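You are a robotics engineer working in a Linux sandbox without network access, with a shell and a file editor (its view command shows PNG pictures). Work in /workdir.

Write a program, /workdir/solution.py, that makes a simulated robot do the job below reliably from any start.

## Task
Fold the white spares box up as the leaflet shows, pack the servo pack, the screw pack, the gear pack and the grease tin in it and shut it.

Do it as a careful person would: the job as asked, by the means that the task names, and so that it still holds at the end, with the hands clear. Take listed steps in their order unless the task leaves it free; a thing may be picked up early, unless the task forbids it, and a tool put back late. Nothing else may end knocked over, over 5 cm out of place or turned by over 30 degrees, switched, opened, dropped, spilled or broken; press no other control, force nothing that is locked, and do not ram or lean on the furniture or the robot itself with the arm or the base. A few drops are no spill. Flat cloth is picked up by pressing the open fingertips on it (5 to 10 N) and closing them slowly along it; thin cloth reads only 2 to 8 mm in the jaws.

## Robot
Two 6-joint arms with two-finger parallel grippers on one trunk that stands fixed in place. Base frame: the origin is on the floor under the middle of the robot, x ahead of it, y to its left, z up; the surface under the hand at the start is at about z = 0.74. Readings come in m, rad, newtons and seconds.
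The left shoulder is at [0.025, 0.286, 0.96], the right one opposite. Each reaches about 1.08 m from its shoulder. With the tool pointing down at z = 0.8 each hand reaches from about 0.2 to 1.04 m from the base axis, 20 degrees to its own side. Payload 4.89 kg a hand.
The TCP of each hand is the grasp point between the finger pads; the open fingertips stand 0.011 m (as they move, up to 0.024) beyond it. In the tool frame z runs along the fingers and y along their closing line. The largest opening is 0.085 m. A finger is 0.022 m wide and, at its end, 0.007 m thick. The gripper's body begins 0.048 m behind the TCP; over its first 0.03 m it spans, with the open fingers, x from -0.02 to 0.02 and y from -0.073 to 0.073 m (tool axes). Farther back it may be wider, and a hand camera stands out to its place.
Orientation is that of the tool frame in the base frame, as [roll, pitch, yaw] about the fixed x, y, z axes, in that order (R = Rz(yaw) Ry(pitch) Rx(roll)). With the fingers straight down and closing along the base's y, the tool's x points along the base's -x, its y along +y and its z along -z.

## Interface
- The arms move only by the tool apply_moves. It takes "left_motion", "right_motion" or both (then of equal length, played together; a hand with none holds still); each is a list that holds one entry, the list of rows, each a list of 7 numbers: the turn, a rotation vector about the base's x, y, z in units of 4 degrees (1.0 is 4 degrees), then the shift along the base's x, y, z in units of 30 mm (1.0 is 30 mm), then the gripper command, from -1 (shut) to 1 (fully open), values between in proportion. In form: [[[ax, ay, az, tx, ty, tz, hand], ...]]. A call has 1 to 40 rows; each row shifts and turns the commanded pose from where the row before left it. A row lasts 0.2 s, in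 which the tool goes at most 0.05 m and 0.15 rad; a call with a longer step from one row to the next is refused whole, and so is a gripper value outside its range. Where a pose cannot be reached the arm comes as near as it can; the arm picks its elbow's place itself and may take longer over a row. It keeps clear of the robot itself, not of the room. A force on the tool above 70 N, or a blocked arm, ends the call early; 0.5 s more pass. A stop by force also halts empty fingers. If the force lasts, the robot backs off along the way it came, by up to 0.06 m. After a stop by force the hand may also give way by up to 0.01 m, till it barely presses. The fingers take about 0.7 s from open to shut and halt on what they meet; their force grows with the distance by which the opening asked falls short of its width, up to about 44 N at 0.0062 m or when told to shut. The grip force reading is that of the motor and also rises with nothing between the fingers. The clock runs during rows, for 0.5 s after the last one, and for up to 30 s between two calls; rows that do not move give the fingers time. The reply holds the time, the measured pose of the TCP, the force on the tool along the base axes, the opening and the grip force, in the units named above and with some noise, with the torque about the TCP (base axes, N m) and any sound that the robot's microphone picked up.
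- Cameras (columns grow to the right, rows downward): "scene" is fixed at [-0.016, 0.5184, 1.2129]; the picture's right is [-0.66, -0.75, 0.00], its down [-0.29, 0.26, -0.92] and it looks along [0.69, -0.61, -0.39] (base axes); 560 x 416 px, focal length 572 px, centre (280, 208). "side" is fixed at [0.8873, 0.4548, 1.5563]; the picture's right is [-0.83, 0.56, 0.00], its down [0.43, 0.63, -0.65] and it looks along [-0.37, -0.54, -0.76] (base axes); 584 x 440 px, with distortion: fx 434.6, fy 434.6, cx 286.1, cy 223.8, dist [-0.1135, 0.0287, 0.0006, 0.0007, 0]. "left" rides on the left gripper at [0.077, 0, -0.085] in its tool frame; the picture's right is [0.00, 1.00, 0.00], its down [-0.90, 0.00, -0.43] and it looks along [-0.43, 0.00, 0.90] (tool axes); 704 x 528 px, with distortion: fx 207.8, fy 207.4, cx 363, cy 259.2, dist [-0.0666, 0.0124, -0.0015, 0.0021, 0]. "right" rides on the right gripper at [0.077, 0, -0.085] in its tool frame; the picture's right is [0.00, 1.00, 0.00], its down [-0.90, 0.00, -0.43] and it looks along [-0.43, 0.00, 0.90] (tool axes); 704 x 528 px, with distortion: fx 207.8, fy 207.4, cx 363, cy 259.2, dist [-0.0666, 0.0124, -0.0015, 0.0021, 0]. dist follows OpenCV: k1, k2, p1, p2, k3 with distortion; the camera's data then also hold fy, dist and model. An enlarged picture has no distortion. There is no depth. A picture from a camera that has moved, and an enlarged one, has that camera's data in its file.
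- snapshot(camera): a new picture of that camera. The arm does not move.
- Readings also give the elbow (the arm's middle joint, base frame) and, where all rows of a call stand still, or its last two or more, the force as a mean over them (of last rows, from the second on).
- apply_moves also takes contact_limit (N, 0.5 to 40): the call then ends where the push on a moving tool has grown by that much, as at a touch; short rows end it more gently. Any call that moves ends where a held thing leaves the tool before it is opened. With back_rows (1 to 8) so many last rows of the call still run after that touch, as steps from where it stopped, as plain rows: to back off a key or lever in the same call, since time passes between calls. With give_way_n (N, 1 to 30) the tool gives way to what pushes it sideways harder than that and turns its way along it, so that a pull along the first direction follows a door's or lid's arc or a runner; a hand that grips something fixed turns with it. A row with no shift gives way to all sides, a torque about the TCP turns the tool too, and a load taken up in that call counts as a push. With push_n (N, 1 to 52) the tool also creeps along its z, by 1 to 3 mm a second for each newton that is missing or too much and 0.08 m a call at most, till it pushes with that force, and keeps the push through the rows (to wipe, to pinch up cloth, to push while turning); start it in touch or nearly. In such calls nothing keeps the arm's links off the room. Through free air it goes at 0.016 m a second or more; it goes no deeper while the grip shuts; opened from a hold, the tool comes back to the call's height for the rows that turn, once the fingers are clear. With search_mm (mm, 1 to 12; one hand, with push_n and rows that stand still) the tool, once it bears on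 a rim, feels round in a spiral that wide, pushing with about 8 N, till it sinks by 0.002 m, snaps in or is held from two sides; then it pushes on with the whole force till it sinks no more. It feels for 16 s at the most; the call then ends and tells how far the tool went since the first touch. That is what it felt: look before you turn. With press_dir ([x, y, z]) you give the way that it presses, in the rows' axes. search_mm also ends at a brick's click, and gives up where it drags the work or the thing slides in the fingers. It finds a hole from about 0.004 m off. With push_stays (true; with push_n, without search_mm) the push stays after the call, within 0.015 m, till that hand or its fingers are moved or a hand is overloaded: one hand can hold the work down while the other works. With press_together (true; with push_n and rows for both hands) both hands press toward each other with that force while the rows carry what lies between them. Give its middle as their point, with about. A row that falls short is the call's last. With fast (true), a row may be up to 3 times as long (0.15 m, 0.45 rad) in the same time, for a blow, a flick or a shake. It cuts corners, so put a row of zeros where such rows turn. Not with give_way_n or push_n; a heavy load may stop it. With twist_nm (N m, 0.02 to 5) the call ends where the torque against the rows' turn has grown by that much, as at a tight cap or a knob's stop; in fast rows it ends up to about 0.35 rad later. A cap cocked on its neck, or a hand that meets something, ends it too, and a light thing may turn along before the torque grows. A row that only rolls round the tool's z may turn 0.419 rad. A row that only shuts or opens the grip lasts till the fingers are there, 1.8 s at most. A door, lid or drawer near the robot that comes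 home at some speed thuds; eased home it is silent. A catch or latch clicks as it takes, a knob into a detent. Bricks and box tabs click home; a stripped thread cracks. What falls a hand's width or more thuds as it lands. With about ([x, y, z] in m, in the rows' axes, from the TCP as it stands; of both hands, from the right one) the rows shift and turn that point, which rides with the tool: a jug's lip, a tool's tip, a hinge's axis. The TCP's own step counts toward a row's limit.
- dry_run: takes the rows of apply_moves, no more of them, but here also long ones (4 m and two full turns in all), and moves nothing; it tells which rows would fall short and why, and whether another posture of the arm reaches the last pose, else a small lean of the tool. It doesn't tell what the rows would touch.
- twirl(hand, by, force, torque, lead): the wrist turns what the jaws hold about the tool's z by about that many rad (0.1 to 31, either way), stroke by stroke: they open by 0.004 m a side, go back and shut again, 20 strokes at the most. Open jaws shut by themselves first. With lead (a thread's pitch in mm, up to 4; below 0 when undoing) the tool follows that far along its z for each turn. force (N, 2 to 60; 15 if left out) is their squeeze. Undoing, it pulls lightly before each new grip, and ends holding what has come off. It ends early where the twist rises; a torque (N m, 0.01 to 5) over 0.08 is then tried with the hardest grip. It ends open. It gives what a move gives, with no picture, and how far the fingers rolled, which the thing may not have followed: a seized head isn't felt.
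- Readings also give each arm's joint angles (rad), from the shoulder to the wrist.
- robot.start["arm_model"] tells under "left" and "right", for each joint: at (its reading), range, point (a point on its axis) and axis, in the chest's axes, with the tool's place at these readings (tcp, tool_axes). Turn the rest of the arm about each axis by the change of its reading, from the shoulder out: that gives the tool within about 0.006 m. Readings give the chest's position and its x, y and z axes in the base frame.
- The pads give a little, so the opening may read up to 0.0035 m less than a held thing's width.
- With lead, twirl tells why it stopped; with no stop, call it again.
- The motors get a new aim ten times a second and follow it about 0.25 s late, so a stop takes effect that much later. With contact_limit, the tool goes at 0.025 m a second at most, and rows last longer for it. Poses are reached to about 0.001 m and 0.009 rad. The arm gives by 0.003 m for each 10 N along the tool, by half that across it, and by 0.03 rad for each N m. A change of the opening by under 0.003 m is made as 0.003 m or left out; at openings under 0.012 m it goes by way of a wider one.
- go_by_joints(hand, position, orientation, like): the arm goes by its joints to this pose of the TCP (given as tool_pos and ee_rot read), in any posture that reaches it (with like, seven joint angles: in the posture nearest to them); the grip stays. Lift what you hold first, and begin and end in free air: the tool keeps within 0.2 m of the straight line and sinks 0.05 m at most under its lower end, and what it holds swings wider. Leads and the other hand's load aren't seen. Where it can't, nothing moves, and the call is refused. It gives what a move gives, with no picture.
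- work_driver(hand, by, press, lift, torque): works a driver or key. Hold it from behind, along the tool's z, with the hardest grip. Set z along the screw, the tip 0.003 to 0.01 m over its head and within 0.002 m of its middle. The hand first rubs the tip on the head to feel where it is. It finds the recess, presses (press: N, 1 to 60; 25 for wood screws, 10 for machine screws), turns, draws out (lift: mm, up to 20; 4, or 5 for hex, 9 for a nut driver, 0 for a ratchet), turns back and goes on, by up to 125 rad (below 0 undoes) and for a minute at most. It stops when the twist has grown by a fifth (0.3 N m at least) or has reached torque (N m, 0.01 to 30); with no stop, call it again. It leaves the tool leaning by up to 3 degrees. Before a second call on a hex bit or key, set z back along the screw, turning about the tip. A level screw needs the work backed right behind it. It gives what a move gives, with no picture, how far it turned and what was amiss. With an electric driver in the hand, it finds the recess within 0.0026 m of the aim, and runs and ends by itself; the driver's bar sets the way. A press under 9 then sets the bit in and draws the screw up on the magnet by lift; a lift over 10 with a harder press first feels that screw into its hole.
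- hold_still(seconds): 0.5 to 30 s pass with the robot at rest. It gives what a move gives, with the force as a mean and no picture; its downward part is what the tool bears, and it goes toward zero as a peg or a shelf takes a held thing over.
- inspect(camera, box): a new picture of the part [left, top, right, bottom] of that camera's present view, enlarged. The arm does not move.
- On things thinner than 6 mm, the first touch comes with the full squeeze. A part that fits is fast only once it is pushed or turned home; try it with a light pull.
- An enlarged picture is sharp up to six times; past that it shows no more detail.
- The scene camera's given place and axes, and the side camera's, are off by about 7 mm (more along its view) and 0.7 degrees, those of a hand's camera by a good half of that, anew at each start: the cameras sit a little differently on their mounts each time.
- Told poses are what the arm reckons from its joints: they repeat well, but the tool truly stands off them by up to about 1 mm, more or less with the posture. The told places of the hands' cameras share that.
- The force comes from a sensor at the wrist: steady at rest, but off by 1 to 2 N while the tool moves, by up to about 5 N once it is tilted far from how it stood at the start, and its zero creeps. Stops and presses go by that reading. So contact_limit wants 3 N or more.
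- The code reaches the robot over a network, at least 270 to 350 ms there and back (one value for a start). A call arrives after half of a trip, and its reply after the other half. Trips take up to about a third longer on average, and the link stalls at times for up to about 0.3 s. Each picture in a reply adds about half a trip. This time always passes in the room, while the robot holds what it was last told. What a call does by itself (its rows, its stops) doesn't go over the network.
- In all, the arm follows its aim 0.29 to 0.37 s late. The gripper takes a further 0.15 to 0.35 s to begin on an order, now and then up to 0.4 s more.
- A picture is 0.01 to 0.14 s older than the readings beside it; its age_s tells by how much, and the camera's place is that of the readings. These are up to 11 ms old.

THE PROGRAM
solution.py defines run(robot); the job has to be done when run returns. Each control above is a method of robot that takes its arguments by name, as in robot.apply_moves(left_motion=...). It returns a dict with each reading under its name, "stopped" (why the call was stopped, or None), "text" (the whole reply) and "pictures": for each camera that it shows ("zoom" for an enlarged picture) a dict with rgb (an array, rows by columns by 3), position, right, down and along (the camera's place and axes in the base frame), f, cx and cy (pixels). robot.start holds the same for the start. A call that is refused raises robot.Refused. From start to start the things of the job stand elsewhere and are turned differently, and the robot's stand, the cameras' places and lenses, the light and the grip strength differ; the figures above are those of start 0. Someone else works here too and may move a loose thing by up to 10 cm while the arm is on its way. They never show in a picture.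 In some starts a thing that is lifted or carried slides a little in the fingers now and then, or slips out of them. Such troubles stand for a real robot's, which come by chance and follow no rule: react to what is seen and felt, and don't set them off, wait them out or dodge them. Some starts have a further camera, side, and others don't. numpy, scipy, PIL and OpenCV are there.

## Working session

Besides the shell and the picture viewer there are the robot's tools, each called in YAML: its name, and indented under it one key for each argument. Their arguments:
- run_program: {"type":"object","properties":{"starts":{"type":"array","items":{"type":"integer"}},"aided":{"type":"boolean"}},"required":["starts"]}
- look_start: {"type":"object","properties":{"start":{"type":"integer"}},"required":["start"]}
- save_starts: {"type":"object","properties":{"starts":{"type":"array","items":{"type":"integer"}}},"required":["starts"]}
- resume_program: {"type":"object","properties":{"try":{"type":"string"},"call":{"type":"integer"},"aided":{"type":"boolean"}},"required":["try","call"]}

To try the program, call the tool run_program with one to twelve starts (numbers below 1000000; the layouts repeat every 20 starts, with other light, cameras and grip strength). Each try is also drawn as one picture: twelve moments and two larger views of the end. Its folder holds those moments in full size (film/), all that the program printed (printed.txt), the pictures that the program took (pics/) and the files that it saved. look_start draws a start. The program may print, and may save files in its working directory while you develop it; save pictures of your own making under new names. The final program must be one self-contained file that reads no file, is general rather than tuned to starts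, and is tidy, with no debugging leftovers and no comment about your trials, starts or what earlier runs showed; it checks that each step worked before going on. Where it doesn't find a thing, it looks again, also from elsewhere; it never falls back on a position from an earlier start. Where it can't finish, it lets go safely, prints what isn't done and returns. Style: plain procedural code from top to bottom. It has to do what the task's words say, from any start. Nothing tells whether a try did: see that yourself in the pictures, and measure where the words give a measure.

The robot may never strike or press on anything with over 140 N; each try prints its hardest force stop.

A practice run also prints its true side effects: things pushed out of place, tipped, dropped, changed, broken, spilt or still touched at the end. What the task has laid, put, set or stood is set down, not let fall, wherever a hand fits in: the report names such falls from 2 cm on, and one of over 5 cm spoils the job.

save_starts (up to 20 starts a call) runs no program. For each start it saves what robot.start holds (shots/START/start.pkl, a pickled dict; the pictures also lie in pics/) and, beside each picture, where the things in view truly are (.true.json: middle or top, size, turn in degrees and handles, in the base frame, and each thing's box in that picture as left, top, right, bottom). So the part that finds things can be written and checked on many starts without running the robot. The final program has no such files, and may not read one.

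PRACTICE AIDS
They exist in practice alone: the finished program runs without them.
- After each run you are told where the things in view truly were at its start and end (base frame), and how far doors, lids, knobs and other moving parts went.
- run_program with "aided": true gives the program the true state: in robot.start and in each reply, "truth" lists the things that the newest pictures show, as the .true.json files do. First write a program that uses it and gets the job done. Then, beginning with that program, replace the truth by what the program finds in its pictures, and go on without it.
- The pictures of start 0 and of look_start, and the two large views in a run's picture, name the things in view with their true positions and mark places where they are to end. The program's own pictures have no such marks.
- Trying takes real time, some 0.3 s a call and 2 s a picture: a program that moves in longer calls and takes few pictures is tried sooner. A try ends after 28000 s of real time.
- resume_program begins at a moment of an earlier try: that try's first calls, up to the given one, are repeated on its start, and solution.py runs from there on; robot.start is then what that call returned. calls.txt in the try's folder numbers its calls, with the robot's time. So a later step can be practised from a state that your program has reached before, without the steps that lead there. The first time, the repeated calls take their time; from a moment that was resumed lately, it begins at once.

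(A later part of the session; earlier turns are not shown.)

```bash
cd /workdir; cat src/c_vision.py src/d_look.py
```

```text
# ---------------------------------------------------------------- pictures

CELL = 3.0
GRID = np.stack(np.meshgrid(np.arange(150, 1150, CELL), np.arange(-600, 700, CELL), [0.0], indexing="ij"), -1)[:, :, 0]


def prepare(camera, picture):
    """A picture without lens distortion, with a map that is +1 on white card and -1 on the table."""
    K = np.array([[picture["f"], 0, picture["cx"]], [0, picture.get("fy", picture["f"]), picture["cy"]], [0, 0, 1]])
    rgb = np.asarray(picture["rgb"], np.float32)[:, :, :3]
    if picture.get("dist") is not None:
        rgb = cv2.undistort(rgb, K, np.array(picture["dist"], float))
    soft = cv2.GaussianBlur(rgb, (0, 0), 1.0) + 4
    white = np.median(soft[soft.min(2) >= np.percentile(soft.min(2), 92)], axis=0)
    red, _, blue = (soft / white).transpose(2, 0, 1)
    warm, bright = np.clip((np.log(red / blue) - 0.12) / 0.18, 0, 1), np.clip((blue - 0.3) / 0.2, 0, 1)
    return {"camera": camera, "K": K, "rgb": (rgb + 4) / white,
            "card": ((1 - warm) * bright - warm * np.clip((red - 0.15) / 0.1, 0, 1)).astype(np.float32),
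            "position": np.array(picture["position"]) * 1000 - TABLE_HEIGHT * UP,
            "axes": np.array([picture["right"], picture["down"], picture["along"]], float)}


def take(*cameras):
    return [prepare(camera, S["robot"].snapshot(camera=camera)["pictures"][camera]) for camera in cameras]


def project(picture, points, mount=None):
    """Pixels of table-frame points. The mount holds the camera's shift, turn and edge blur."""
    mount = S["mounts"][picture["camera"]] if mount is None else mount
    seen = ((points - picture["position"]) @ picture["axes"].T - mount[:3]) @ turn(mount[3:6], 1)
    return (seen / np.maximum(seen[..., 2:], 10.0) @ picture["K"].T)[..., :2]


def project_all(picture, polygons):
    return np.split(project(picture, np.concatenate(polygons)), np.cumsum([len(p) for p in polygons])[:-1])


def sample(image, pixels):
    pixels = pixels.astype(np.float32)
    return cv2.remap(image.astype(np.float32), pixels[..., 0], pixels[..., 1], cv2.INTER_LINEAR)


def filled(polygons, shape):
    mask = np.zeros(shape, np.uint8)
    for polygon in polygons:
        cv2.fillPoly(mask, [np.round(np.clip(polygon, -9000, 9000) * 16).astype(np.int32)], 1, shift=4)
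    return mask


def cells(points):
    """Column and row of table-frame points in the maps of the table."""
    return (np.asarray(points)[..., :2] - GRID[0, 0, :2])[..., ::-1] / CELL


# ---------------------------------------------------------------- finding the box

def search_box(pictures, yaws, radius):
    """Coarse place of the box: its outline is laid over the table at each turn."""
    maps = [sample(p["card"], project(p, GRID)) for p in pictures]
    x, y, _ = S["box"]
    column, row = np.round(cells([x, y])).astype(int)
    best = (-np.inf, None)
    for yaw in yaws:
        score = 0
        for picture, seen in zip(pictures, maps):
            eye = picture["position"]
            shadows = [eye + (f - eye) * eye[2] / np.maximum(eye[2] - f[:, 2:], 30) for f in card_faces((x, y, yaw), S["folds"])]
            mask = filled([(f[:, 1::-1] - [y, x]) / CELL + 110 for f in shadows], (221, 221)).astype(np.float32)
            rim = cv2.blur(mask, (3, 3)) - cv2.blur(mask, (15, 15))
            score = score + cv2.filter2D(seen, -1, rim + 0.05 * mask, borderType=cv2.BORDER_CONSTANT)
        score[np.hypot(GRID[..., 0] - x, GRID[..., 1] - y) > radius] = -np.inf
        if score.max() > best[0]:
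            best = (score.max(), (*GRID.reshape(-1, 3)[score.argmax(), :2], yaw))
    S["box"] = np.array(best[1])


def over_table(picture):
    """The pixels that look toward the table top, where white can only be card."""
    rows, columns = np.indices(picture["card"].shape)
    rays = np.dstack([columns, rows, np.ones_like(rows)]) @ np.linalg.inv(picture["K"]).T @ picture["axes"]
    return room(picture["position"] - rays * picture["position"][2] / np.minimum(rays[..., 2:], -0.01)).min(2) > 8


def search_fold(pictures, name, low, high):
    """Coarse angle of a fold: the one at which the box covers most card and least table."""
    angles = np.arange(low, high + 1, 5.0)
    scores = -0.3 * abs(angles - S["folds"][name])
    for picture in pictures:
        evidence = np.minimum(picture["card"], over_table(picture))
        for i, angle in enumerate(angles):
            faces = card_faces(S["box"], {**S["folds"], name: angle})
            scores[i] += (evidence * filled(project_all(picture, faces), evidence.shape)).sum()
    S["folds"][name] = angles[scores.argmax()]


def rim_points():
    """Points along the card's cut edges, each with its panel and the edge's direction."""
    names, points, directions = [], [], []
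    for name, (_, _, _, outline) in PANELS.items():
        corners = np.array([(x, y, 0.0) for x, y in outline])
        for a, b in zip(corners, np.roll(corners, -1, axis=0)):
            length = np.linalg.norm(b - a)
            for d in np.arange(3, length - 2.9, 3.0):
                for z in (0, 3):
                    names.append(list(PANELS).index(name))
                    points.append(a + unit(b - a) * d + z * UP)
                    directions.append(unit(b - a))
    return np.array(names), np.array(points), np.array(directions)


RIM_PANEL, RIM_POINT, RIM_DIRECTION = rim_points()


def rim(place, folds, along=0.0):
    R, t = (np.array(part)[RIM_PANEL] for part in zip(*panel_frames(place, folds).values()))
    return np.einsum("nij,nj->ni", R, RIM_POINT + along * RIM_DIRECTION) + t


def card_edges(picture, span):
    """Where the card's outline against the table lies, within span pixels of where it is expected."""
    height, width = picture["card"].shape
    pixels = project(picture, rim(S["box"], S["folds"]))
    normals = (project(picture, rim(S["box"], S["folds"], 1.0)) - pixels)[:, ::-1] * [1, -1]
    normals /= np.linalg.norm(normals, axis=1, keepdims=True) + 1e-9
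    mask = filled([4 * f for f in project_all(picture, card_faces(S["box"], S["folds"]))], (4 * height, 4 * width))

    def covered(distance):
        return map_coordinates(mask, 4 * (pixels + distance * normals).T[::-1], order=0, cval=1) > 0

    normals[covered(0.4)] *= -1
    index = np.flatnonzero(~covered(0.4) & ~covered(3) & ~covered(5) & covered(-2.5))
    if len(index) == 0:
        return index, pixels[index], normals[index], 0
    steps = np.arange(-span - 4, span + 4.1, 0.5)
    lines = sample(picture["rgb"], pixels[index, None] + steps[:, None] * normals[index, None]) + 0.01
    inner, outer = cv2.blur(lines, (3, 1))[:, 3:-13], cv2.blur(lines, (3, 1))[:, 13:-3]
    fall = cv2.GaussianBlur(lines[:, 7:-9, 2] - lines[:, 9:-7, 2], (5, 1), 1.0)
    warmth_in, warmth_out = (np.log(c[..., 0] / c[..., 2]) for c in (inner, outer))
    likely = (warmth_in < 0.22) & (warmth_out - warmth_in > 0.15) & (outer[..., 0] > 0.15) & (inner[..., 2] > 1.25 * outer[..., 2])
    peak = (fall >= np.roll(fall, 1, 1)) & (fall > np.roll(fall, -1, 1)) & (fall > 0.04) & likely
    peak[:, [0, -1]] = False
    k = np.where(peak, fall / (1 + (steps[8:-8] / span) ** 2), 0).argmax(1)
    found = np.flatnonzero(peak.any(1))
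    a, b, c = (fall[found, k[found] + i] for i in (-1, 0, 1))
    offset = steps[8:-8][k[found]] + 0.25 * (a - c) / (a - 2 * b + c)
    return index[found], pixels[index[found]] + offset[:, None] * normals[index[found]], normals[index[found]], len(index)


def fit_box(pictures, free=(), calibrate=False):
    """Refine the box's place, the free folds and, if asked, the cameras' mounts on the card's edges.

    Returns the share of the outline that is seen where it should be."""
    cameras = sorted({p["camera"] for p in pictures}) if calibrate else []
    first = np.r_[S["box"], [S["folds"][name] for name in free], *(S["mounts"][c] for c in cameras)]
    doubt = np.r_[30, 30, 10, [25] * len(free), [5, 5, 8, 0.5, 0.5, 0.5, 0.3] * len(cameras)]

    def unpack(x):
        mounts = dict(zip(cameras, x[3 + len(free):].reshape(-1, 7)))
        return x[:3], {**S["folds"], **dict(zip(free, x[3:]))}, {**S["mounts"], **mounts}

    def misses(x):
        place, folds, mounts = unpack(x)
        points = rim(place, folds)
        return np.concatenate([((project(p, points[index], mounts[p["camera"]]) - pixels) * normals).sum(1) + mounts[p["camera"]][6]
                               for p, (index, pixels, normals, _) in zip(pictures, edges)])

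    x = first
    for span in (14, 9, 6, 3, 2):
        edges = [card_edges(p, span) for p in pictures]
        x = least_squares(lambda v: np.r_[misses(v), (v - first) / doubt], x, loss="cauchy", f_scale=span / 5, max_nfev=12, x_scale=doubt).x
        S["box"], S["folds"], S["mounts"] = unpack(x)
    S["miss"] = misses(x); S["edges"] = edges  #D
    return np.sum(abs(misses(x)) < 1) / max(1, sum(e[3] for e in edges))


# ---------------------------------------------------------------- finding the table and the things

def outline(place):
    """The flat blank's panels, laid on the table at that place."""
    return [to_table([(x, y, 0) for x, y in panel[3]], place) for panel in PANELS.values()]


def distance_from(polygons):
    """Map of the table with each cell's distance from the nearest polygon."""
    return cv2.distanceTransform(1 - filled([cells(p) for p in polygons], GRID.shape[:2]), cv2.DIST_L2, 5) * CELL


def find_table(pictures):
    """The free rectangle of table top around the blank, as each side's outward normal and offset."""
    away = distance_from(outline(S["box"]))
    votes = 0
    for picture in pictures:
        pixels = project(picture, GRID)
        colour = np.log(sample(cv2.GaussianBlur(picture["rgb"], (0, 0), 1.5), pixels) + 0.005)
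        brown = np.median(colour[(away > 15) & (away < 60) & (sample(picture["card"], pixels) < -0.5)], axis=0)
        red, green, blue = (colour - brown).transpose(2, 0, 1)
        like = (abs(red - green) < 0.09) & (abs(green - blue) < 0.16) & (green > -0.9) & (green < -0.5 * brown[1])
        votes = votes + np.where(like, 1.0, -1.0 * (green > -0.7))
    votes = np.where(away < 6, 0.2, np.sign(votes))[::2, ::2].ravel()
    middle = to_table([0, 49, 0])
    best = (-np.inf, None)
    for yaw in range(-45, 45):
        normals = np.array([level(yaw + 90 * k) for k in range(4)])
        reach = (GRID[::2, ::2].reshape(-1, 3) - middle) @ normals.T
        limits = np.full(4, 150.0)
        for k in list(range(4)) * 3:
            band = (reach[:, k] >= 0) & (reach[:, k - 1] < limits[k - 1]) & (reach[:, k - 3] < limits[k - 3])
            limits[k] = 3 + 3 * np.cumsum(np.bincount((reach[band, k] / 3).astype(int), votes[band])).argmax()
        score = votes[(reach < limits).all(1)].sum()
        if score > best[0]:
            best = (score, (normals, limits + normals @ middle))
    S["table"] = best[1]


def room(points):
    """How far points lie inside each side of the table."""
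    normals, offsets = S["table"]
    return offsets - np.asarray(points)[..., :2] @ normals[:, :2].T


def colourful(rgb, colour):
    """0 to 1: how clearly the pixels have that colour."""
    red, green, blue = np.log(rgb + 0.02).transpose(2, 0, 1)
    excess = {"red": red - np.maximum(green, blue) - 0.5, "yellow": np.minimum(red, green) - blue - 0.55,
              "green": green - np.maximum(red, blue) - 0.06, "blue": blue - np.maximum(red, green) - 0.1}[colour]
    return np.clip(excess / 0.2, 0, 1) * (rgb.max(2) > 0.15)


def thing_outline(name, place, margin=0.0):
    a, b = THINGS[name][0] / 2 + margin, THINGS[name][1] / 2 + margin
    corners = [a * level(t) for t in range(0, 360, 15)] if a == b else [(a, b, 0), (-a, b, 0), (-a, -b, 0), (a, -b, 0)]
    return to_table(corners, place)


def match_thing(name, pictures, centre, radius, floor):
    """Best place for a thing's silhouette within radius of centre, and how well it fits there."""
    length, width, height, colour, _ = THINGS[name]
    cell = 1.0 if radius < 50 else 3.0
    half = int(66 / cell)
    steps = np.arange(-radius - 50, radius + 50, cell)
    grid = np.stack(np.meshgrid(centre[0] + steps, centre[1] + steps, [floor + height], indexing="ij"), -1)[:, :, 0]
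    own = [colourful(sample(p["rgb"], project(p, grid)), colour) for p in pictures]
    seen = [np.maximum(o, 0.4 * np.clip(sample(p["card"], project(p, grid)) + 0.6, 0, 1)).astype(np.float32) for o, p in zip(own, pictures)]
    coloured = cv2.blur(np.max(own, 0).astype(np.float32), (int(width / cell),) * 2)
    allowed = (coloured > 0.15) & (room(grid).min(2) > 0) & (np.hypot(steps[:, None], steps) <= radius)
    best = (0.0, None)
    for yaw in np.arange(0, 180, 2 * cell) if length > width else [0]:
        score = 0
        for picture, image in zip(pictures, seen):
            eye = picture["position"] - [centre[0], centre[1], floor]
            masks = []
            for margin in (0, 6):
                top = thing_outline(name, (0, 0, yaw), margin)
                hull = cv2.convexHull(np.r_[top, top + (eye - top) * height / eye[2]][:, 1::-1].astype(np.float32))[:, 0]
                fine = filled([(hull / cell + half) * 4 + 1.5], (8 * half + 4,) * 2).astype(np.float32)
                masks.append(cv2.resize(fine, (2 * half + 1,) * 2, interpolation=cv2.INTER_AREA))
            inside, around = masks[0], masks[1] - masks[0]
            score = score + cv2.filter2D(image, -1, inside / inside.sum() - around / around.sum()) / len(pictures)
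        score[~allowed] = 0
        if score.max() > best[0]:
            best = (score.max(), np.array([*grid.reshape(-1, 3)[score.argmax(), :2], yaw]))
    return best


def find_thing(name, pictures, centre, radius, floor=0.0):
    """Place of a thing within radius of centre, or None if it is not seen there."""
    score, place = match_thing(name, pictures, centre, radius, floor)
    if place is not None:
        score, place = match_thing(name, pictures, place, 24, floor)
    S["score"] = score  #D
    return place if score > 0.25 else None


# ---------------------------------------------------------------- looking

def rest(*hands):
    """Lift the hands to where their cameras see the whole box."""
    unbear(*hands)
    x, y, _ = S["box"]
    travel({hand: viewing(min(x + 20, 600), np.clip(y, -100, 140) - 135 * SIDE[hand], 275) for hand in hands})


def look(expected=None):
    """Measure the box's place, and the folds given with their expected, least and greatest angle."""
    expected = expected or {}
    box, folds = S["box"], {**S["folds"], **{name: angles[0] for name, angles in expected.items()}}
    rest(*HANDS)
    for again in (False, True):
        pictures = overview(min(box[0], 580), box[1]) if again else take(*HANDS)
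        for radius in (0, 250):
            S["box"], S["folds"] = box, dict(folds)
            if radius:
                search_box(pictures, box[2] + np.arange(-92, 93, 4), radius)
            fit_box(pictures)
            for name, (_, low, high) in expected.items():
                search_fold(pictures, name, low, high)
            seen = fit_box(pictures, list(expected))
            dbg_look(seen, radius)  #D
            if seen > 0.45:
                follow_things(pictures, box)
                return
    S["box"], S["folds"] = box, folds
    raise Failed("the box is not seen where it should be")


def follow_things(pictures, box_before):
    """Things in the box have gone along with it; those on the table may have been moved by someone."""
    for name, place in S["things"].items():
        x, y, _ = to_box([*place[:2], 0], box_before)
        if floor_under(place, box_before):
            S["things"][name] = np.array([*to_table((x, y, 0))[:2], place[2] + S["box"][2] - box_before[2]])
        else:
            score, found = match_thing(name, pictures, place, 130, 0.0)
            if score > 0.3 and np.hypot(*(found - place)[:2]) > 12:
                dbg("  MOVED", name, place, found, score)  #D
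                S["things"][name] = found


def floor_under(place, box=None):
    """The height of what a thing lies on: the table, or the floor of the box once its walls stand."""
    x, y, _ = to_box([*place[:2], 0], box)
    return 3.0 if abs(x) < 80 and abs(y) < 60 and S["folds"]["front wall"] > 45 else 0.0


def confirm_box(camera):
    """Make sure that the box has stayed where it was seen."""
    before = S["box"]
    seen = fit_box(take(camera))
    shift, S["box"] = S["box"] - before, before
    dbg("  confirm %.2f" % seen, shift)  #D
    if seen < 0.2 or np.hypot(*shift[:2]) > 6 or abs(shift[2]) > 4:
        raise Upset("the box has been moved")


def overview(x=500, y=0):
    """Pictures of the whole table from high above it and from the fixed camera."""
    unbear(*HANDS)
    goals = {}
    for hand in HANDS:
        position, axes, _ = viewing(x, y - 190 * SIDE[hand], 500)
        goals[hand] = (position, turn(level(90), 8) @ axes, 0.0)
    travel(goals, 250)
    return take("left", "right", "scene")


def calibrate(pictures):
    """Find how the cameras sit on their mounts, from the blank as seen from several sides."""
    x, y, _ = S["work"]
    travel({hand: viewing(x + 60, y - 75 * SIDE[hand], 270, 100 * SIDE[hand]) for hand in HANDS})
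    pictures = pictures + take(*HANDS)
    travel({hand: viewing(x, y - 150 * SIDE[hand], 240, -140 * SIDE[hand]) for hand in HANDS})
    pictures += take(*HANDS)
    for _ in range(2):
        seen = fit_box(pictures, [name for name in PANELS if S["folds"][name] != 0], calibrate=True)
    dbg_look(seen, False); dbg("mounts", *(S["mounts"][c] for c in HANDS))  #D
    if seen < 0.5:
        raise Failed("the blank's outline is not seen clearly")


def find_things(names, pictures):
    """Note where these things lie; those that are not seen are looked for from other places."""
    for view in ((500, 0), (580, 90), (440, -90), None):
        for name in names:
            S["things"][name] = find_thing(name, pictures, (650, 50), 500)
        names = [name for name in names if S["things"][name] is None]
        if not names:
            return
        if view:
            pictures = overview(*view)
    raise Failed("not found: " + ", ".join(names))


def far_room(points):
    """Least distance of points from the table's sides where the leaflet or the next table may be."""
    return room(points)[..., S["table"][0][:, 0] > -0.3].min()


def working_place():
    """Where the blank lies best for both arms, its lid away from the robot and clear of the leaflet."""
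    places = [(x, y, -90.0) for x in range(470, 600, 3) for y in range(-80, 120, 5)]
    places.sort(key=lambda p: np.hypot(p[0] - 528, (p[1] - 40) / 2))
    for place in places:
        floor = to_table([(x, y, 0) for x in (-100, 100) for y in (-85, 85)], place)
        hands = to_table([(x, y, 0) for x, y in ((-240, 183), (-60, 315), (60, 315), (240, 183))], place)
        if room(floor).min() >= 0 and far_room(hands) >= 0 and far_room(to_table((0, 49, 0), place)) >= 245:
            return np.array(place)
    return None


def survey():
    """Find the blank, the table and the things, and choose the place to work at."""
    if "STATE" in globals(): return  #D
    for view in ((500, 0), (580, 90), (440, -90)):
        pictures = overview(*view)
        S["box"] = np.array([600.0, 50.0, 0.0])
        search_box(pictures, range(-180, 180, 4), 500)
        if fit_box(pictures, calibrate=True) > 0.5:
            find_table(pictures)
            S["work"] = working_place()
            if S["work"] is not None:
                calibrate(pictures)
                find_things(list(THINGS), pictures)
                dbg("work", S["work"], S["table"][1]); dbg_things()  #D
                return
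    raise Failed("the flat blank, or room to fold it, is not found")
```

```bash
cd /workdir; cat src/e_things.py src/g_shut.py src/h_run.py src/z_debug.py; cat build.py lg.sh
```

```text
# ---------------------------------------------------------------- moving the things

def block(x0, x1, y0, y1, frame):
    return to_table([(x0, y0, 0), (x1, y0, 0), (x1, y1, 0), (x0, y1, 0)], frame)


def hull(polygons):
    return cv2.convexHull(np.concatenate(polygons)[:, :2].astype(np.float32))[:, 0].astype(float)


def apart(a, others):
    """The gap between a convex polygon and the nearest of some others; below 0 they overlap."""
    gaps = [np.inf]
    for b in others:
        sides = np.concatenate([p[:, :2] - np.roll(p[:, :2], 1, axis=0) for p in (a, b)])
        normals = sides[:, ::-1] * [1, -1] / np.linalg.norm(sides, axis=1, keepdims=True)
        p, q = a[:, :2] @ normals.T, b[:, :2] @ normals.T
        gaps.append(max((p.min(0) - q.max(0)).max(), (q.min(0) - p.max(0)).max()))
    return min(gaps)


def other_things(name):
    return [thing_outline(other, place) for other, place in S["things"].items() if other != name]


def walls():
    """The standing walls as seen from above, widened by the room that a finger's joint takes."""
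    if S["folds"]["front wall"] < 45:
        return [block(66 * s, 125 * s, -118, 118, S["box"]) for s in (-1, 1) if S["folds"]["side", s] > 20]
    return [block(*limits, S["box"]) for limits in ((-97, -68, -70, 230), (68, 97, -70, 230), (-85, 85, -72, -48), (-85, 85, 50, 230))]


def raised_lid():
    """What stands higher than the walls, as seen from above."""
    points = np.concatenate(card_faces(S["box"], S["folds"]))
    high = points[points[:, 2] > 62]
    return [hull([high])] if len(high) else []


# A grasp is the hand, the azimuth of its camera in the thing's own frame, and its lean.

def span(name, grasp):
    return THINGS[name][0 if grasp[1] % 180 else 1]


def grasp_pose(name, grasp, place, height, spare):
    """The pose with the fingertips at that height and the jaws that much wider than the thing."""
    return tip((0, 0, height + 0.2 * grasp[2]), tool(grasp[1], grasp[2]), span(name, grasp) + max(0, spare),
               ask=span(name, grasp) + spare, frame=place)


def hand_outline(grasp, place):
    """The gripper's body and its camera as seen from above."""
    return block(-25, 105, -76, 76, (place[0], place[1], place[2] + grasp[1]))


def grasp_fits(name, grasp, place, spare):
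    """Whether the arm reaches the thing there, with room for the jaws, the hand and its camera."""
    half = (span(name, grasp) + spare) / 2 + 9
    jaws = block(-12, 12, -half, half, (place[0], place[1], place[2] + grasp[1]))
    return (apart(jaws, other_things(name)) > 3 and apart(jaws, walls()) > 0 and apart(hand_outline(grasp, place), raised_lid()) > 0
            and far_room(to_table(100 * level(grasp[1]), place)) > -10
            and ease(grasp[0], [grasp_pose(name, grasp, place, z, spare) for z in (7, 100)]) > 0)


def choose_grasp(name, lengthwise):
    """The easiest grasp for a thing where it lies, and how much wider than it the jaws may open."""
    length, width = THINGS[name][:2]
    place = S["things"][name]
    hands = sorted(HANDS, key=lambda hand: SIDE[hand] * (place[1] - S["work"][1]))
    for lean in (0,) if lengthwise else (0, 20, 35):
        for spare in (22, 10):
            for hand in hands:
                if length == width:
                    options = [((place[0], place[1], 90 + t), 90) for t in (0, 30, -30, 60, -60, 90, -90)]
                else:
                    options = [(place, camera) for camera in ((90, -90) if lengthwise else (90, -90, 0, 180))]
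                    options.sort(key=lambda option: abs(wrap(place[2] + option[1] - 180)))
                for frame, camera in options:
                    if grasp_fits(name, (hand, camera, lean), frame, spare):
                        S["things"][name] = np.array(frame)
                        return (hand, camera, lean), spare
    return None, None


def pick(name, lengthwise):
    """Look at the thing from just above and take it. Returns the grasp, or None if there is none."""
    for _ in range(6):
        grasp, spare = choose_grasp(name, lengthwise)
        if grasp is None:
            return None
        hand, planned = grasp[0], S["things"][name]
        floor = floor_under(planned)
        make_way(OTHER[hand])
        travel({hand: grasp_pose(name, grasp, planned, 100, spare)})
        place = find_thing(name, take(hand), planned, 120, floor)
        dbg_thing(name, place, grasp, spare)  #D
        if place is None:
            find_things([name], overview())
            continue
        twist = (place[2] - planned[2] + 90) % 180 - 90 if THINGS[name][0] > THINGS[name][1] else 0
        S["things"][name] = place = np.array([place[0], place[1], planned[2] + twist])
        if np.hypot(*(place - planned)[:2]) > 12 or abs(twist) > 20 or not grasp_fits(name, grasp, place, spare - 4):
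            continue
        move({hand: grasp_pose(name, grasp, place, floor + (60 if floor else 35), spare)})
        if move({hand: grasp_pose(name, grasp, place, floor + 7, spare)}, step=5, contact_limit=10):
            move({hand: [grasp_pose(name, grasp, place, floor + 7, -9)] * 4})
            dbg("  gripped", opening(hand))  #D
            if abs(opening(hand) - span(name, grasp)) < 4.5:
                return grasp
            move({hand: [grasp_pose(name, grasp, place, floor + 7, spare)] * 3})
    raise Failed("the %s could not be picked up" % name)


def route(name, grasp, start, goal):
    """The poses that carry a thing low over the table, round the raised lid and over the walls."""
    ways = [[place[:2]] for place in (start, goal)]
    if apart(hull([block(-110, 110, -110, 110, (*place[:2], 0)) for place in (start, goal)]), raised_lid()) < 0:
        for way in ways:
            x, y, _ = to_box([*way[0], 0])
            lane = max(abs(x), 200) * (np.sign(x) if abs(x) > 100 else SIDE[grasp[0]])
            if y > 55:
                way += [to_table((lane, y, 0))[:2], to_table((lane, 0, 0))[:2]]
    corners = np.array(ways[0] + ways[1][::-1])
    along = np.r_[0, np.cumsum(np.linalg.norm(np.diff(corners, axis=0), axis=1) + 1)]
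    spin = spin_between(grasp[0], *(grasp_pose(name, grasp, place, 36, -9) for place in (start, goal)))
    poses = []
    for k in np.linspace(0, 1, 3 + int(along[-1] / 22)):
        place = (*(np.interp(k * along[-1], along, c) for c in corners.T), start[2] + k * spin)
        height = np.interp(min(apart(thing_outline(name, place), walls()), 99), [35, 70], [73, 36])
        poses.append(grasp_pose(name, grasp, place, height, -9))
    return poses


def carry(name, grasp, place):
    """Carry the held thing to a place and set it down, or else back. Tells whether it lies there now."""
    hand, origin = grasp[0], S["things"][name]
    S["carrying"] = hand
    for start, goal in ((origin, place), (place, origin)):
        held = move({hand: route(name, grasp, start, goal)}, step=25, carrying=True) and opening(hand) > span(name, grasp) - 5
        if not held:
            break
        settle(hand)
        down = grasp_pose(name, grasp, goal, floor_under(goal) + 7, -9)
        move({hand: down}, step=5, carrying=True, contact_limit=8)
        held = opening(hand) > span(name, grasp) - 5
        if not held or S["aim"][hand][0][2] - down[0][2] < 13:
            break
    S["carrying"] = None
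    dbg("  carried", name, goal, held, opening(hand))  #D
    parted = asking(S["aim"][hand], span(name, grasp) + 7)
    move({hand: [parted] * 3 + [raised(parted, 115 - parted[0][2])]})
    found = find_thing(name, take(hand), goal, 24, floor_under(goal)) if held else None
    dbg_thing(name, found)  #D
    if found is None:
        find_things([name], overview())
    else:
        S["things"][name] = found
    return found is not None and goal is place


def make_way(hand):
    """Keep a hand high on its own side while the other one works."""
    goal = viewing(420, S["work"][1] - 360 * SIDE[hand], 340)
    if np.linalg.norm(goal[0] - S["aim"][hand][0]) > 10:
        unbear(hand)
        travel({hand: goal})


def set_aside(name, zones):
    """Put a thing down at the nearest free spot outside the zones."""
    for _ in range(3):
        grasp = pick(name, lengthwise=False)
        if grasp is None:
            raise Failed("the %s cannot be reached" % name)
        here = S["things"][name]
        spots = [np.array([x, y, 180.0 - grasp[1]]) for x in range(280, 900, 10) for y in range(-450, 500, 10)]
        spots.sort(key=lambda spot: np.hypot(*(spot - here)[:2]))
        for spot in spots:
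            shape = thing_outline(name, spot)
            if (room(shape).min() > 20 and far_room(spot) > 60 and apart(shape, zones) > 18 and apart(shape, other_things(name)) > 28
                    and grasp_fits(name, grasp, spot, 10) and any(grasp_fits(name, (grasp[0], c, 0), spot, 26) for c in (90, -90))):
                break
        else:
            raise Failed("there is no free spot for the " + name)
        if carry(name, grasp, spot):
            return
    raise Failed("the %s could not be set aside" % name)


def clear_zones(zones, margin):
    """Set aside every thing that lies in the zones or within a margin of them."""
    for done in range(8):
        names = [name for name, place in S["things"].items() if apart(thing_outline(name, place), zones) < margin]
        if not names:
            return look() if done else None
        names.sort(key=lambda name: choose_grasp(name, False)[0] is None)
        set_aside(names[0], zones)
    raise Failed("the things could not be cleared out of the way")


def work_zones(place):
    """What the blank, and the fingers at its edges, take up at a place."""
    return [hull(outline(place)), block(-174, 174, -16, 16, place), block(-162, 162, 167, 199, place),
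            block(-135, 135, -135, 135, place), block(-90, 90, -205, 280, place), block(14, 46, 270, 310, place)]


def in_box(name):
    corners = to_box(thing_outline(name, S["things"][name]))
    return abs(corners[:, 0]).max() < 70 and -43 < corners[:, 1].min() and corners[:, 1].max() < 52


def place_in_box(name, grasp):
    """The thing's own place in the box, or the nearest one that is free."""
    _, width, _, _, own = THINGS[name]
    spots = [(own[0] + i, own[1] + k) for i in range(-80, 81, 2) for k in range(-60, 61, 2)]
    for x, y in sorted(spots, key=lambda spot: np.hypot(spot[0] - own[0], spot[1] - own[1])):
        place = np.array([*to_table((x, y, 0))[:2], S["box"][2] - 90 - grasp[1]])
        if (abs(x) < 50 and -41 < y - width / 2 and y + width / 2 < 47
                and apart(thing_outline(name, place), other_things(name)) > 3 and grasp_fits(name, grasp, place, 4)):
            return place
    return None


def pack(name):
    """Set a thing down in the box, clear of where the lid's wings and flap come."""
    for _ in range(6):
        grasp = pick(name, lengthwise=True)
        if grasp is None and in_box(name):
            return
        if grasp is None:
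            set_aside(name, work_zones(S["box"]))
            continue
        place = place_in_box(name, grasp)
        placed = carry(name, grasp, S["things"][name] if place is None else place)
        if place is None:
            raise Failed("there is no room in the box for the " + name)
        lies = S["things"][name]
        look()
        S["things"][name] = lies
        if placed and in_box(name):
            return
    raise Failed("the %s is not in the box" % name)


# ---------------------------------------------------------------- shutting

def rising(angle):
    """The direction in the box's middle plane that rises at an angle from its Y."""
    return np.array([0, *cs(angle)])


def on_cover(wall, lid, distance, flap=0.0, down_flap=0.0):
    """A point of the lid's outer face, or of its flap's, and the outward normal there."""
    normal = rising(wall + lid + flap - 90)
    point = [0, 61.5, 1.5] + 51.5 * rising(wall) + distance * rising(wall + lid) + down_flap * rising(wall + lid + flap)
    return point + 1.5 * normal, normal


def behind(y, z, lean, toward=90):
    """The right fingertips' front edge at a point of the box's middle plane, the wrist leaning back."""
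    return tip((0, y, z), tool(0, lean, toward), edge=(0, 7))


def before(y, z, lean):
    """The left fingertips' far edge at a point of the box's middle plane, the wrist leaning forward."""
    return tip((0, y, z), tool(-90, lean), edge=(-11, 0))


def at_corner(wall, off=0.0):
    """The right fingers against the corner between lid and flap."""
    (_, y, z), _ = on_cover(wall, 0, 114)
    lap, lean = np.interp(wall, [38, 76], [22, 12]), np.interp(wall, [38, 76], [15, 29])
    return behind(y - lap * cs(lean)[1] + off, z - lap * cs(lean)[0], lean)


def at_lid(wall, lid, distance, lean, off):
    point, normal = on_cover(wall, lid, distance)
    return behind(*(point + off * normal)[1:], lean)


def at_flap(lid, flap, off=0.0):
    point, normal = on_cover(90, lid, 113, flap, 27)
    lean = np.interp(90 + lid + flap, [190, 265], [2, 8])
    return tip(point + off * normal, tool_along([-0.1, -np.tan(np.radians(lean)), 1], -90), edge=(-11, 0))


def swing_lid_over():
    """The right hand brings back wall and lid up and over, the left keeps the box from sliding."""
    first = int(S["folds"]["back wall"]) - 2
    (_, y, z), _ = on_cover(first, 0, 114)
    travel({"left": before(-85, 115, 35), "right": behind(y + 28, z + 72, 0)}, z + 72)
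    move({"left": before(-75, 49, 35), "right": at_corner(first, 22)})
    settle(*HANDS)
    move({"left": before(-62.5, 46, 36)}, step=5)
    path = [at_corner(wall) for wall in range(first, 77, 4)]
    path += [at_lid(76, 0, distance, np.interp(distance, [45, 100], [38, 31]), -1) for distance in range(100, 44, -11)]
    path += [at_lid(wall, 0, 45, 38, -2) for wall in range(76, 91, 2)]
    move({"right": path + [at_lid(90, lid, 45, np.interp(lid, [0, 60], [38, 25]), -2.5) for lid in range(0, 58, 3)]})
    dbg_state("57")  #D


def tuck_flap():
    """The left hand bends the flap in and leads it down behind the front wall."""
    move({"left": [before(-75, 46, 36), before(-130, 60, 30), before(-130, 150, 10), at_flap(55, 48, 30)]})
    settle("left")
    move({"left": [at_flap(55, 48, 10), at_flap(56, 50), at_flap(58, 56), at_flap(60, 62), at_flap(62, 70)]}, step=5)
    move({"right": [at_lid(90, 57, 45, 25, 12), behind(75, 75, 30), behind(72, 46, 30), behind(61, 46, 30)]}, step=10)
    dbg_state("behind")  #D
    move({"left": [at_flap(62 + (flap - 70) / 17, flap, -2 * (flap - 70) / 33) for flap in range(70, 104, 3)]})
    dbg_state("flap")  #D
    move({"left": [at_flap(lid, 103 - (lid - 64) / 3, -2) for lid in range(64, 77)]})
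    move({"left": raised(S["aim"]["left"], -4)}, step=2)
    dbg("  in", force("left")); dbg_state("in")  #D


def press_lid():
    """The right hand takes over on top of the lid, the left comes away and presses its front edge flush."""
    move({"right": [behind(70, 46, 30), behind(70, 80, 30), behind(8, 90, 28, 70)]}, step=10)
    move({"right": behind(8, 72, 28, 70)}, step=3)
    dbg_state("held")  #D
    away = turn(UP, S["box"][2])
    move({"left": [shifted(S["aim"]["left"], away @ [0, y, z]) for y, z in ((0, 5), (-4, 8), (-20, 12), (-30, 50))]}, step=3)
    move({"right": behind(8, 58, 28, 70)}, step=2)
    dbg("  58", force("right")); dbg_state("58")  #D
    move({"left": [before(-44, 95, 0), before(-44, 62, 0)]})
    move({"left": before(-44, 52, 0)}, step=2)
    dbg("  flush", force("left"))  #D
    move({"left": before(-70, 130, 0), "right": behind(30, 130, 28, 70)}, step=10)


def shut_lid():
    swing_lid_over()
    tuck_flap()
    press_lid()
    S["folds"].update({"back wall": 88, "lid": 92, "flap": 88, ("wing", -1): 92, ("wing", 1): 92, ("ear", -1, 1): 90, ("ear", 1, 1): 90})
    look({"lid": (92, 0, 95)})
    if S["folds"]["lid"] < 86:
        raise Failed("the lid is not shut")


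# ---------------------------------------------------------------- the job

def let_go():
    """Set down what is carried, open the jaws a little and lift both hands clear."""
    settle(*HANDS)
    hand, S["carrying"], S["bearing"] = S["carrying"], None, {}
    if hand:
        move({hand: raised(S["aim"][hand], 25 - S["aim"][hand][0][2])}, step=5, contact_limit=8)
    move({hand: [asking(S["aim"][hand], min(85, opening(hand) + 10))] * 3 for hand in HANDS})
    move({hand: raised(S["aim"][hand], max(0.0, 200 - S["aim"][hand][0][2])) for hand in HANDS}, step=15)


def carefully(step, *arguments):
    """Do a step; if it is upset, lift the hands, look again and begin it anew."""
    if dbg_stage(step, *arguments): return  #D
    for _ in range(3):
        try:
            return step(*arguments)
        except Upset as trouble:
            print("Trouble: %s." % trouble)
            let_go()
            look()
    raise Failed("a step was upset again and again")


def run(robot):
    S.update(robot=robot, reading=robot.start, box=np.zeros(3), folds=dict.fromkeys(PANELS, 0.0), things={}, bearing={},
             mounts={camera: np.zeros(7) for camera in HANDS + ("scene",)}, clicks=0, carrying=None, clear=115.0)
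    if "left_tool_pos" not in robot.start: S["reading"] = robot.hold_still(seconds=0.5)  #D
    S["aim"] = {hand: (*measured(hand), opening(hand)) for hand in HANDS}
    to_do = ["fold the box", *("pack the " + name for name in THINGS), "shut the lid"]
    try:
        dbg_resume()  #D
        survey()
        carefully(raise_first_side)
        carefully(slide_blank)
        carefully(raise_second_side)
        carefully(set_sides)
        for s in (1, -1):
            carefully(fold_ears, s)
        carefully(square_sides)
        carefully(fold_front)
        for s in (1, -1):
            carefully(fold_wing, s)
        carefully(fold_flap)
        carefully(fold_back_wall)
        carefully(level_roll)
        to_do.pop(0)
        for name in THINGS:
            carefully(pack, name)
            to_do.pop(0)
        carefully(shut_lid)
        dbg_state("end")  #D
        print("The box is folded, packed and shut.")
    except (Failed, robot.Refused) as trouble:
        print("Not done: %s (%s)." % (", ".join(to_do), trouble))
        dbg_state("failed")  #D
        try:
            let_go()
        except (Failed, robot.Refused) as trouble:
            print("The hands could not be lifted clear: %s." % trouble)


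import pickle, base64, zlib, time
np.set_printoptions(precision=1, suppress=True, linewidth=200)
DBG = {"calls": 0, "truth": {}}
STOP = globals().get("STOP", 99)
SHORT = {"front wall": "fw", "wall top": "wt", "inner wall": "iw", "back wall": "bw", "lid": "lid", "flap": "flap"}
for s, n in ((-1, "l"), (1, "r")):
    SHORT["side", s] = n + "s"; SHORT["wing", s] = n + "lw"; SHORT["ear", s, 1] = n + "be"; SHORT["ear", s, -1] = n + "fe"
import builtins
def print(*a):
    with open("log.txt", "a") as f: builtins.print(*a, file=f)
    if str(a[0]).startswith(("Not done", "The box", "The hands", "Trouble")): builtins.print(*a)
def dbg(*a): print(*[round(x, 1) if isinstance(x, float) else x for x in a])
class Spy:
    def __init__(self, robot): self.robot = robot; self.Refused = robot.Refused; self.start = robot.start
    def __getattr__(self, name):
        def call(**kw):
            DBG["calls"] += 1
            r = getattr(self.robot, name)(**kw)
            for t in r.get("truth") or []: DBG["truth"][t["name"].replace("white spares box ", "")] = t
            return r
        return call
def dbg_reply(r):
    extra = [l for l in r["text"].split("\n") if "joints allow" not in l and not l.startswith(("left_", "right_", "chest", "time_s", "truth", "stopped in", "stops so far"))]
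    if extra: print("  >> #%d" % DBG["calls"], " | ".join(extra)[:250])
def true_folds():
    return {"".join(w[0] for w in k.split()) if k not in ("lid", "lid flap") else k.split()[-1]: t["now"] for k, t in DBG["truth"].items() if "now" in t}
def true_box():
    T = DBG["truth"]; t = T.get("white spares box")
    if not t: return None
    A = [(0, 0)]; Q = [t["centre"][:2]]
    for k, p in {"left side": (-81.5, 0), "right side": (81.5, 0), "front wall": (0, -61.5), "back wall": (0, 61.5)}.items():
        if k in T: A.append(p); Q.append(T[k]["pivot"][:2])
    if "inside" in T: A.append((0, 1.5)); Q.append(T["inside"]["top"][:2])
    A = np.array(A); Q = np.array(Q) * 1000; best = None
    for y in np.arange(t["yaw"] - .5, t["yaw"] + .51, .05):
        c, s = cs(y); d = Q - A @ np.array([[c, s], [-s, c]]); e = d.var(0).sum() + (y - t["yaw"]) ** 2 * 0.2
        if best is None or e < best[0]: best = (e, np.r_[d.mean(0), y])
    return best[1]
def dbg_look(seen, searching):
    T = true_folds(); b = true_box()
    e = "" if b is None else "err %s" % np.r_[to_box([*b[:2], 0])[:2], wrap(b[2] - S["box"][2])]
    print("#%d look" % DBG["calls"], S["box"], "%.2f" % seen, "searched" if searching else "", e,
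          " ".join("%s=%.0f%s" % (SHORT[k], v, "(%.0f)" % T[SHORT[k]] if SHORT[k] in T else "") for k, v in S["folds"].items() if v != 0))
    DBG["truth"] = {}
def dbg_state(tag):
    if not globals().get("SNAP", True): return
    DBG["truth"] = {}
    cam = "side" if "side" in DBG.get("cams", {}) and tag in ("over", "27", "squeezed", "click") else "scene"
    pic = DBG["cams"][cam]; P = to_table((0, 0, 40)) / 1000 + [0, 0, .74]; d = P - pic["position"]; z = d @ pic["along"]
    u, v, s = pic["cx"] + pic["f"] * (d @ pic["right"]) / z, pic["cy"] + pic["f"] * (d @ pic["down"]) / z, 0.17 * pic["f"] / z
    h, w = pic["shape"]
    S["robot"].inspect(camera=cam, box=[int(max(0, u - s)), int(max(0, v - .75 * s)), int(min(w, u + s)), int(min(h, v + .75 * s))])
    T = true_folds(); b = true_box()
    e = "" if b is None else "box %s tilt %s" % (np.r_[to_box([*b[:2], 0])[:2], wrap(b[2] - S["box"][2])], DBG["truth"]["white spares box"].get("tilt"))
    print("#%d" % DBG["calls"], tag, e, " ".join("%s=%.0f" % kv for kv in sorted(T.items()) if abs(kv[1]) > 1))
    DBG["truth"] = {}
def dbg_thing(name, place, *more):
    t = DBG["truth"].get(name)
    e = "" if t is None or place is None else "err %s" % np.r_[np.array(t["centre"][:2]) * 1000 - place[:2], (t["yaw"] - place[2] + 90) % 180 - 90]
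    print("#%d  thing" % DBG["calls"], name, place, "%.2f" % S.get("score", 0), e, *more)
def dbg_things():
    for n, p in S["things"].items(): dbg_thing(n, p)
def dbg_save(k):
    pickle.dump((k, {a: b for a, b in S.items() if a not in ("robot", "reading", "miss", "edges")}, DBG), open("state_%02d_%03d.pkl" % (k, DBG["calls"]), "wb"))
def dbg_stage(step, *a):
    k = CUR["k"] = CUR["k"] + 1
    if k < CUR["first"]: return True
    if k == CUR["first"] and "TEST" in globals() and TEST(): CUR["first"] = 99; return True
    if k <= STOP: dbg_save(k)
    if k >= STOP: return True
    print("== stage", k, step.__name__, *a, "call", DBG["calls"], "t", S["reading"]["time_s"])
CUR = {"k": -1, "first": 0}
def dbg_resume():
    S["robot"] = Spy(S["robot"])
    if "STATE" not in globals():
        DBG["cams"] = {c: {**{k: v for k, v in p.items() if k != "rgb"}, "shape": p["rgb"].shape[:2]} for c, p in S["robot"].start["pictures"].items()}
        return
    CUR["first"], state, d = pickle.loads(zlib.decompress(base64.b64decode(STATE))); S.update(state); DBG.update(d)
#!/usr/bin/env python3
# build.py [final] [state=RUN:STAGE] [stop=N] [extra=file] [snap=0]
import sys,glob,base64,zlib,py_compile
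o=dict(a.split('=') if '=' in a else (a,1) for a in sys.argv[1:])
fs=sorted(glob.glob('/workdir/src/[a-y]_*.py')); s=''.join(open(f).read() for f in fs)
if 'final' in o:
    s=''.join(l for l in s.splitlines(True) if not l.rstrip().endswith('#D'))
else:
    if 'stop' in o: s+='\nSTOP=%s\n'%o['stop']
    if 'snap' in o: s+='\nSNAP=%s\n'%o['snap']
    if 'state' in o:
        r,k=o['state'].split(':'); f=glob.glob('/workdir/runs/%s*/**/state_%02d_*.pkl'%(r,int(k)),recursive=True); assert len(f)==1,f; print(f[0])
        s+='\nSTATE=%r\n'%base64.b64encode(zlib.compress(open(f[0],'rb').read()))
    s+=open('/workdir/src/z_debug.py').read()
    if 'extra' in o: s+=open(o['extra']).read()
open('/workdir/solution.py','w').write(s); py_compile.compile('/workdir/solution.py',doraise=True); print(s.count('\n'),'lines')
#!/bin/bash
# lg.sh RUN START from-pattern to-pattern
sed -n "/$3/,/${4:-ZZZZ}/p" runs/0$1_start$2/log.txt | sed 's/ [lr][bf]e=[0-9()-]*//g; s/ tilt / t/' | cut -c1-${W:-170}
```

```bash
cd /workdir; for s in 8 9 15; do echo "--- $s"; head -12 runs/042_start$s/log.txt | cut -c1-200; ./lg.sh 42 $s "stage 7"; done; ls runs/042_start8 runs/042_start15; cat mo.py
```

```text
--- 8
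#10 look [577.8  33.6 -57.2] 0.89  err [-0.1 -0.1  0.2] 
mounts [-1.6 -2.6 -5.1 -0.2 -0.1  0.1  0. ] [-5.1  0.   0.2 -0.1  0.1  0.4  0.2]
work [527.  40. -90.] [ 846.3  421.5 -357.3  313.5]
#10  thing servo pack [533. 260.  12.] 0.82 
#10  thing screw pack [ 502. -236.  128.] 0.82 
#10  thing gear pack [702. 316.  56.] 0.82 
#10  thing grease tin [ 418. -159.    0.] 0.82 
== stage 0 raise_first_side call 10 t 17.8
#13 look [577.7  34.1 -57.3] 0.96  err [ 0.3 -0.3  0.3] 
#16  thing grease tin [ 419. -160.    0.] 0.89 err [-1.  1. -2.] ('right', 90, 0) 22
  gripped 39.2
  carried grease tin [ 410. -170.   90.] True 39.2
== stage 7 fold_front call 115 t 332.5
bear [-1.9 -0.9 33.2]
  confirm 0.68 [ 0.5  0.7 -0.1]
  edge off 5.2 felt 26.6 end -0.0
#129 look [528.2  46.8 -89.1] 0.91  err [ 0.6 -0.6  0.1] ls=95(92) rs=95(92)
bear [ 0.3 -1.4 31.8]
  confirm 0.71 [ 0.7  0.3 -0. ]
  edge off 4.9 felt 25.0 end 0.2
#143 look [527.5  47.5 -89.1] 0.91  err [ 0.3 -0.2  0.3] ls=95(92) rs=95(92)
bear [-0.4 -0.7 33. ]
  confirm 0.72 [ 0.6  0.6 -0.1]
  edge off 4.3 felt 22.8 end 0.1
#157 look [527.3  48.6 -89.2] 0.91  err [ 0.4 -0.7  0.2] ls=95(92) rs=95(92)
Not done: fold the box, pack the servo pack, pack the screw pack, pack the gear pack, pack the grease tin, shut the lid (the front wall could not be raised).
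#158 failed box [ 0.4 -0.7  0.2] t0 ls=92 rs=92
--- 9
#10 look [559.8 -42.9 -75.9] 0.90  err [-0.5  1.  -0.2] 
mounts [-0.5  2.8  0.4  0.4  0.4 -0.1 -0.1] [ 1.   7.2 -0.6 -0.1  0.4 -0.3  0.2]
work [527.  40. -90.] [ 842.1  313.8 -353.1  415.2]
#10  thing servo pack [404. 193. 106.] 0.56 
#10  thing screw pack [ 420. -263.   66.] 0.56 
#10  thing gear pack [562. 161. 136.] 0.56 
#10  thing grease tin [ 414. -343.    0.] 0.56 
== stage 0 raise_first_side call 10 t 18.3
#13 look [559.9 -42.8 -75.9] 0.94  err [-0.4  0.8 -0.3] 
#16  thing servo pack [403. 193. 104.] 0.81 err [1. 1. 1.] ('left', 90, 0) 22
  gripped 52.4
  carried servo pack [400. 220.  90.] True 52.4
== stage 7 fold_front call 124 t 348.9
bear [-1.8 -0.2 31.5]
  confirm 0.69 [ 0.4  1.  -0.1]
  edge off 4.5 felt 24.3 end -0.3
#138 look [527.2  43.1 -88.7] 0.91  err [-0.2  1.2 -0.1] ls=94(91) rs=94(91)
bear [-0.6 -3.1 33.7]
  confirm 0.68 [ 0.5  1.2 -0. ]
  edge off 3.9 felt 22.5 end 0.2
#152 look [526.6  45.2 -88.7] 0.91  err [-0.4  1.4  0.1] ls=94(91) rs=94(91)
bear [-2.5  0.1 30.8]
  confirm 0.70 [ 0.4  1.3 -0. ]
  edge off 3.6 felt 21.8 end -0.3
#166 look [525.7  47.7 -88.7] 0.90  err [-0.6  1.4  0. ] ls=94(91) rs=94(91)
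Not done: fold the box, pack the servo pack, pack the screw pack, pack the gear pack, pack the grease tin, shut the lid (the front wall could not be raised).
#167 failed box [-0.6  1.6  0. ] t0 ls=91 rs=91
--- 15
#10 look [620.4 -36.3 -58.1] 0.84  err [ 1.   1.  -0.1] 
mounts [-3.2  3.5  4.9 -0.  -0.  -0.2 -0.3] [ 1.8  1.6 -6.7  0.3 -0.3 -0.4  0. ]
work [527.  30. -90.] [ 817.5  693.3  -79.5 -207.3]
#10  thing servo pack [446. 125.  80.] 0.69 
#10  thing screw pack [ 819. -203.   60.] 0.69 
#10  thing gear pack [639. 172. 144.] 0.69 
#10  thing grease tin [897. -59.   0.] 0.69 
== stage 0 raise_first_side call 10 t 17.8
#13 look [620.6 -36.6 -58.1] 0.94  err [ 0.7  1.1 -0. ] 
#16  thing servo pack [448. 124.  82.] 0.81 err [-1.  0. -1.] ('left', 90, 0) 22
  gripped 52.4
  carried servo pack [450. 210.  90.] True 52.4
== stage 7 fold_front call 124 t 352.4
bear [-0.5 -1.4 30.6]
  confirm 0.71 [ 0.9  1.1 -0.1]
  edge off -0.8 felt 8.9 end 5.6
  pinched 5.2
#139 pinched box [-1.1  2.5  0.1] t1 fw=1 iw=9 ls=92 rs=90 wt=73
Trouble: stopped in row 18 (left hand): the force on the tool passed its limit at 70 N (the readings are from after the stop); the commanded pose is now the measured one.
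#145 look [561.7  41.5 -87.2] 0.60  err [0.4 1.5 0. ] ls=94(91) rs=93(86)
bear [-0.8 -1.8 28.3]
  confirm 0.55 [ 0.7  0.3 -0.1]
  edge off -3.4 felt 2.3 end 2.3
#158 look [561.6  42.1 -87.3] 0.76  err [0.3 1.3 0.1] ls=94(91) rs=93(86)
bear [-0.1 -2.2 28.6]
  confirm 0.71 [ 0.4  0.3 -0.1]
  edge off -4.3 felt 0.5 end 0.5
#171 look [561.6  42.7 -87.2] 0.77  err [0.6 1.3 0.1] ls=94(91) rs=93(86)
bear [-1.2  1.2 30.2]
  confirm 0.71 [ 0.1 -0.1 -0.1]
  edge off -4.3 felt 0.1 end 0.1
#184 look [561.5  42.9 -87.2] 0.77  err [0.4 1.2 0.2] ls=94(91) rs=93(86)
Not done: fold the box, pack the servo pack, pack the screw pack, pack the gear pack, pack the grease tin, shut the lid (the front wall could not be raised).
#185 failed box [0.4 1.3 0.1] t0 ls=91 rs=86
runs/042_start15:
calls.txt
film
film.png
log.txt
pics
printed.txt
solution.py
state_00_010.pkl
state_01_049.pkl
state_02_058.pkl
state_03_081.pkl
state_04_088.pkl
state_05_103.pkl
state_06_118.pkl
state_07_124.pkl

runs/042_start8:
calls.txt
film
film.png
log.txt
pics
printed.txt
solution.py
state_00_010.pkl
state_01_040.pkl
state_02_049.pkl
state_03_072.pkl
state_04_079.pkl
state_05_094.pkl
state_06_109.pkl
state_07_115.pkl
import sys,glob,cv2,numpy as np
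# mo.py run [cols] [width] [picture numbers...]
d=sorted(glob.glob('/workdir/runs/%03d*'%int(sys.argv[1])))[0] if sys.argv[1].isdigit() else sys.argv[1]
cols=int(sys.argv[2]) if len(sys.argv)>2 else 3; w=int(sys.argv[3]) if len(sys.argv)>3 else 480
fs=[f for f in sorted(glob.glob(d+'/pics/*.png')) if '/000_' not in f]
if len(sys.argv)>4:
    idx=[]
    for a in sys.argv[4:]:
        if ':' in a:
            idx+=list(range(len(fs)))[slice(*[int(x) if x else None for x in a.split(':')])]
        else: idx.append(int(a))
    fs=[fs[i] for i in idx]
ims=[]
for f in fs:
    im=cv2.imread(f); im=cv2.resize(im,(w,w*3//4),interpolation=cv2.INTER_AREA)
    g=np.percentile(im,99); im=np.clip(255*(im/g)**0.75,0,255).astype(np.uint8)
    cv2.putText(im,f.split('/')[-1][:-4],(4,16),0,.5,(0,0,255),1); ims.append(im)
while len(ims)%cols: ims.append(ims[0]*0)
cv2.imwrite('/workdir/m.png',np.vstack([np.hstack(ims[i:i+cols]) for i in range(0,len(ims),cols)])); print(len(fs))
```

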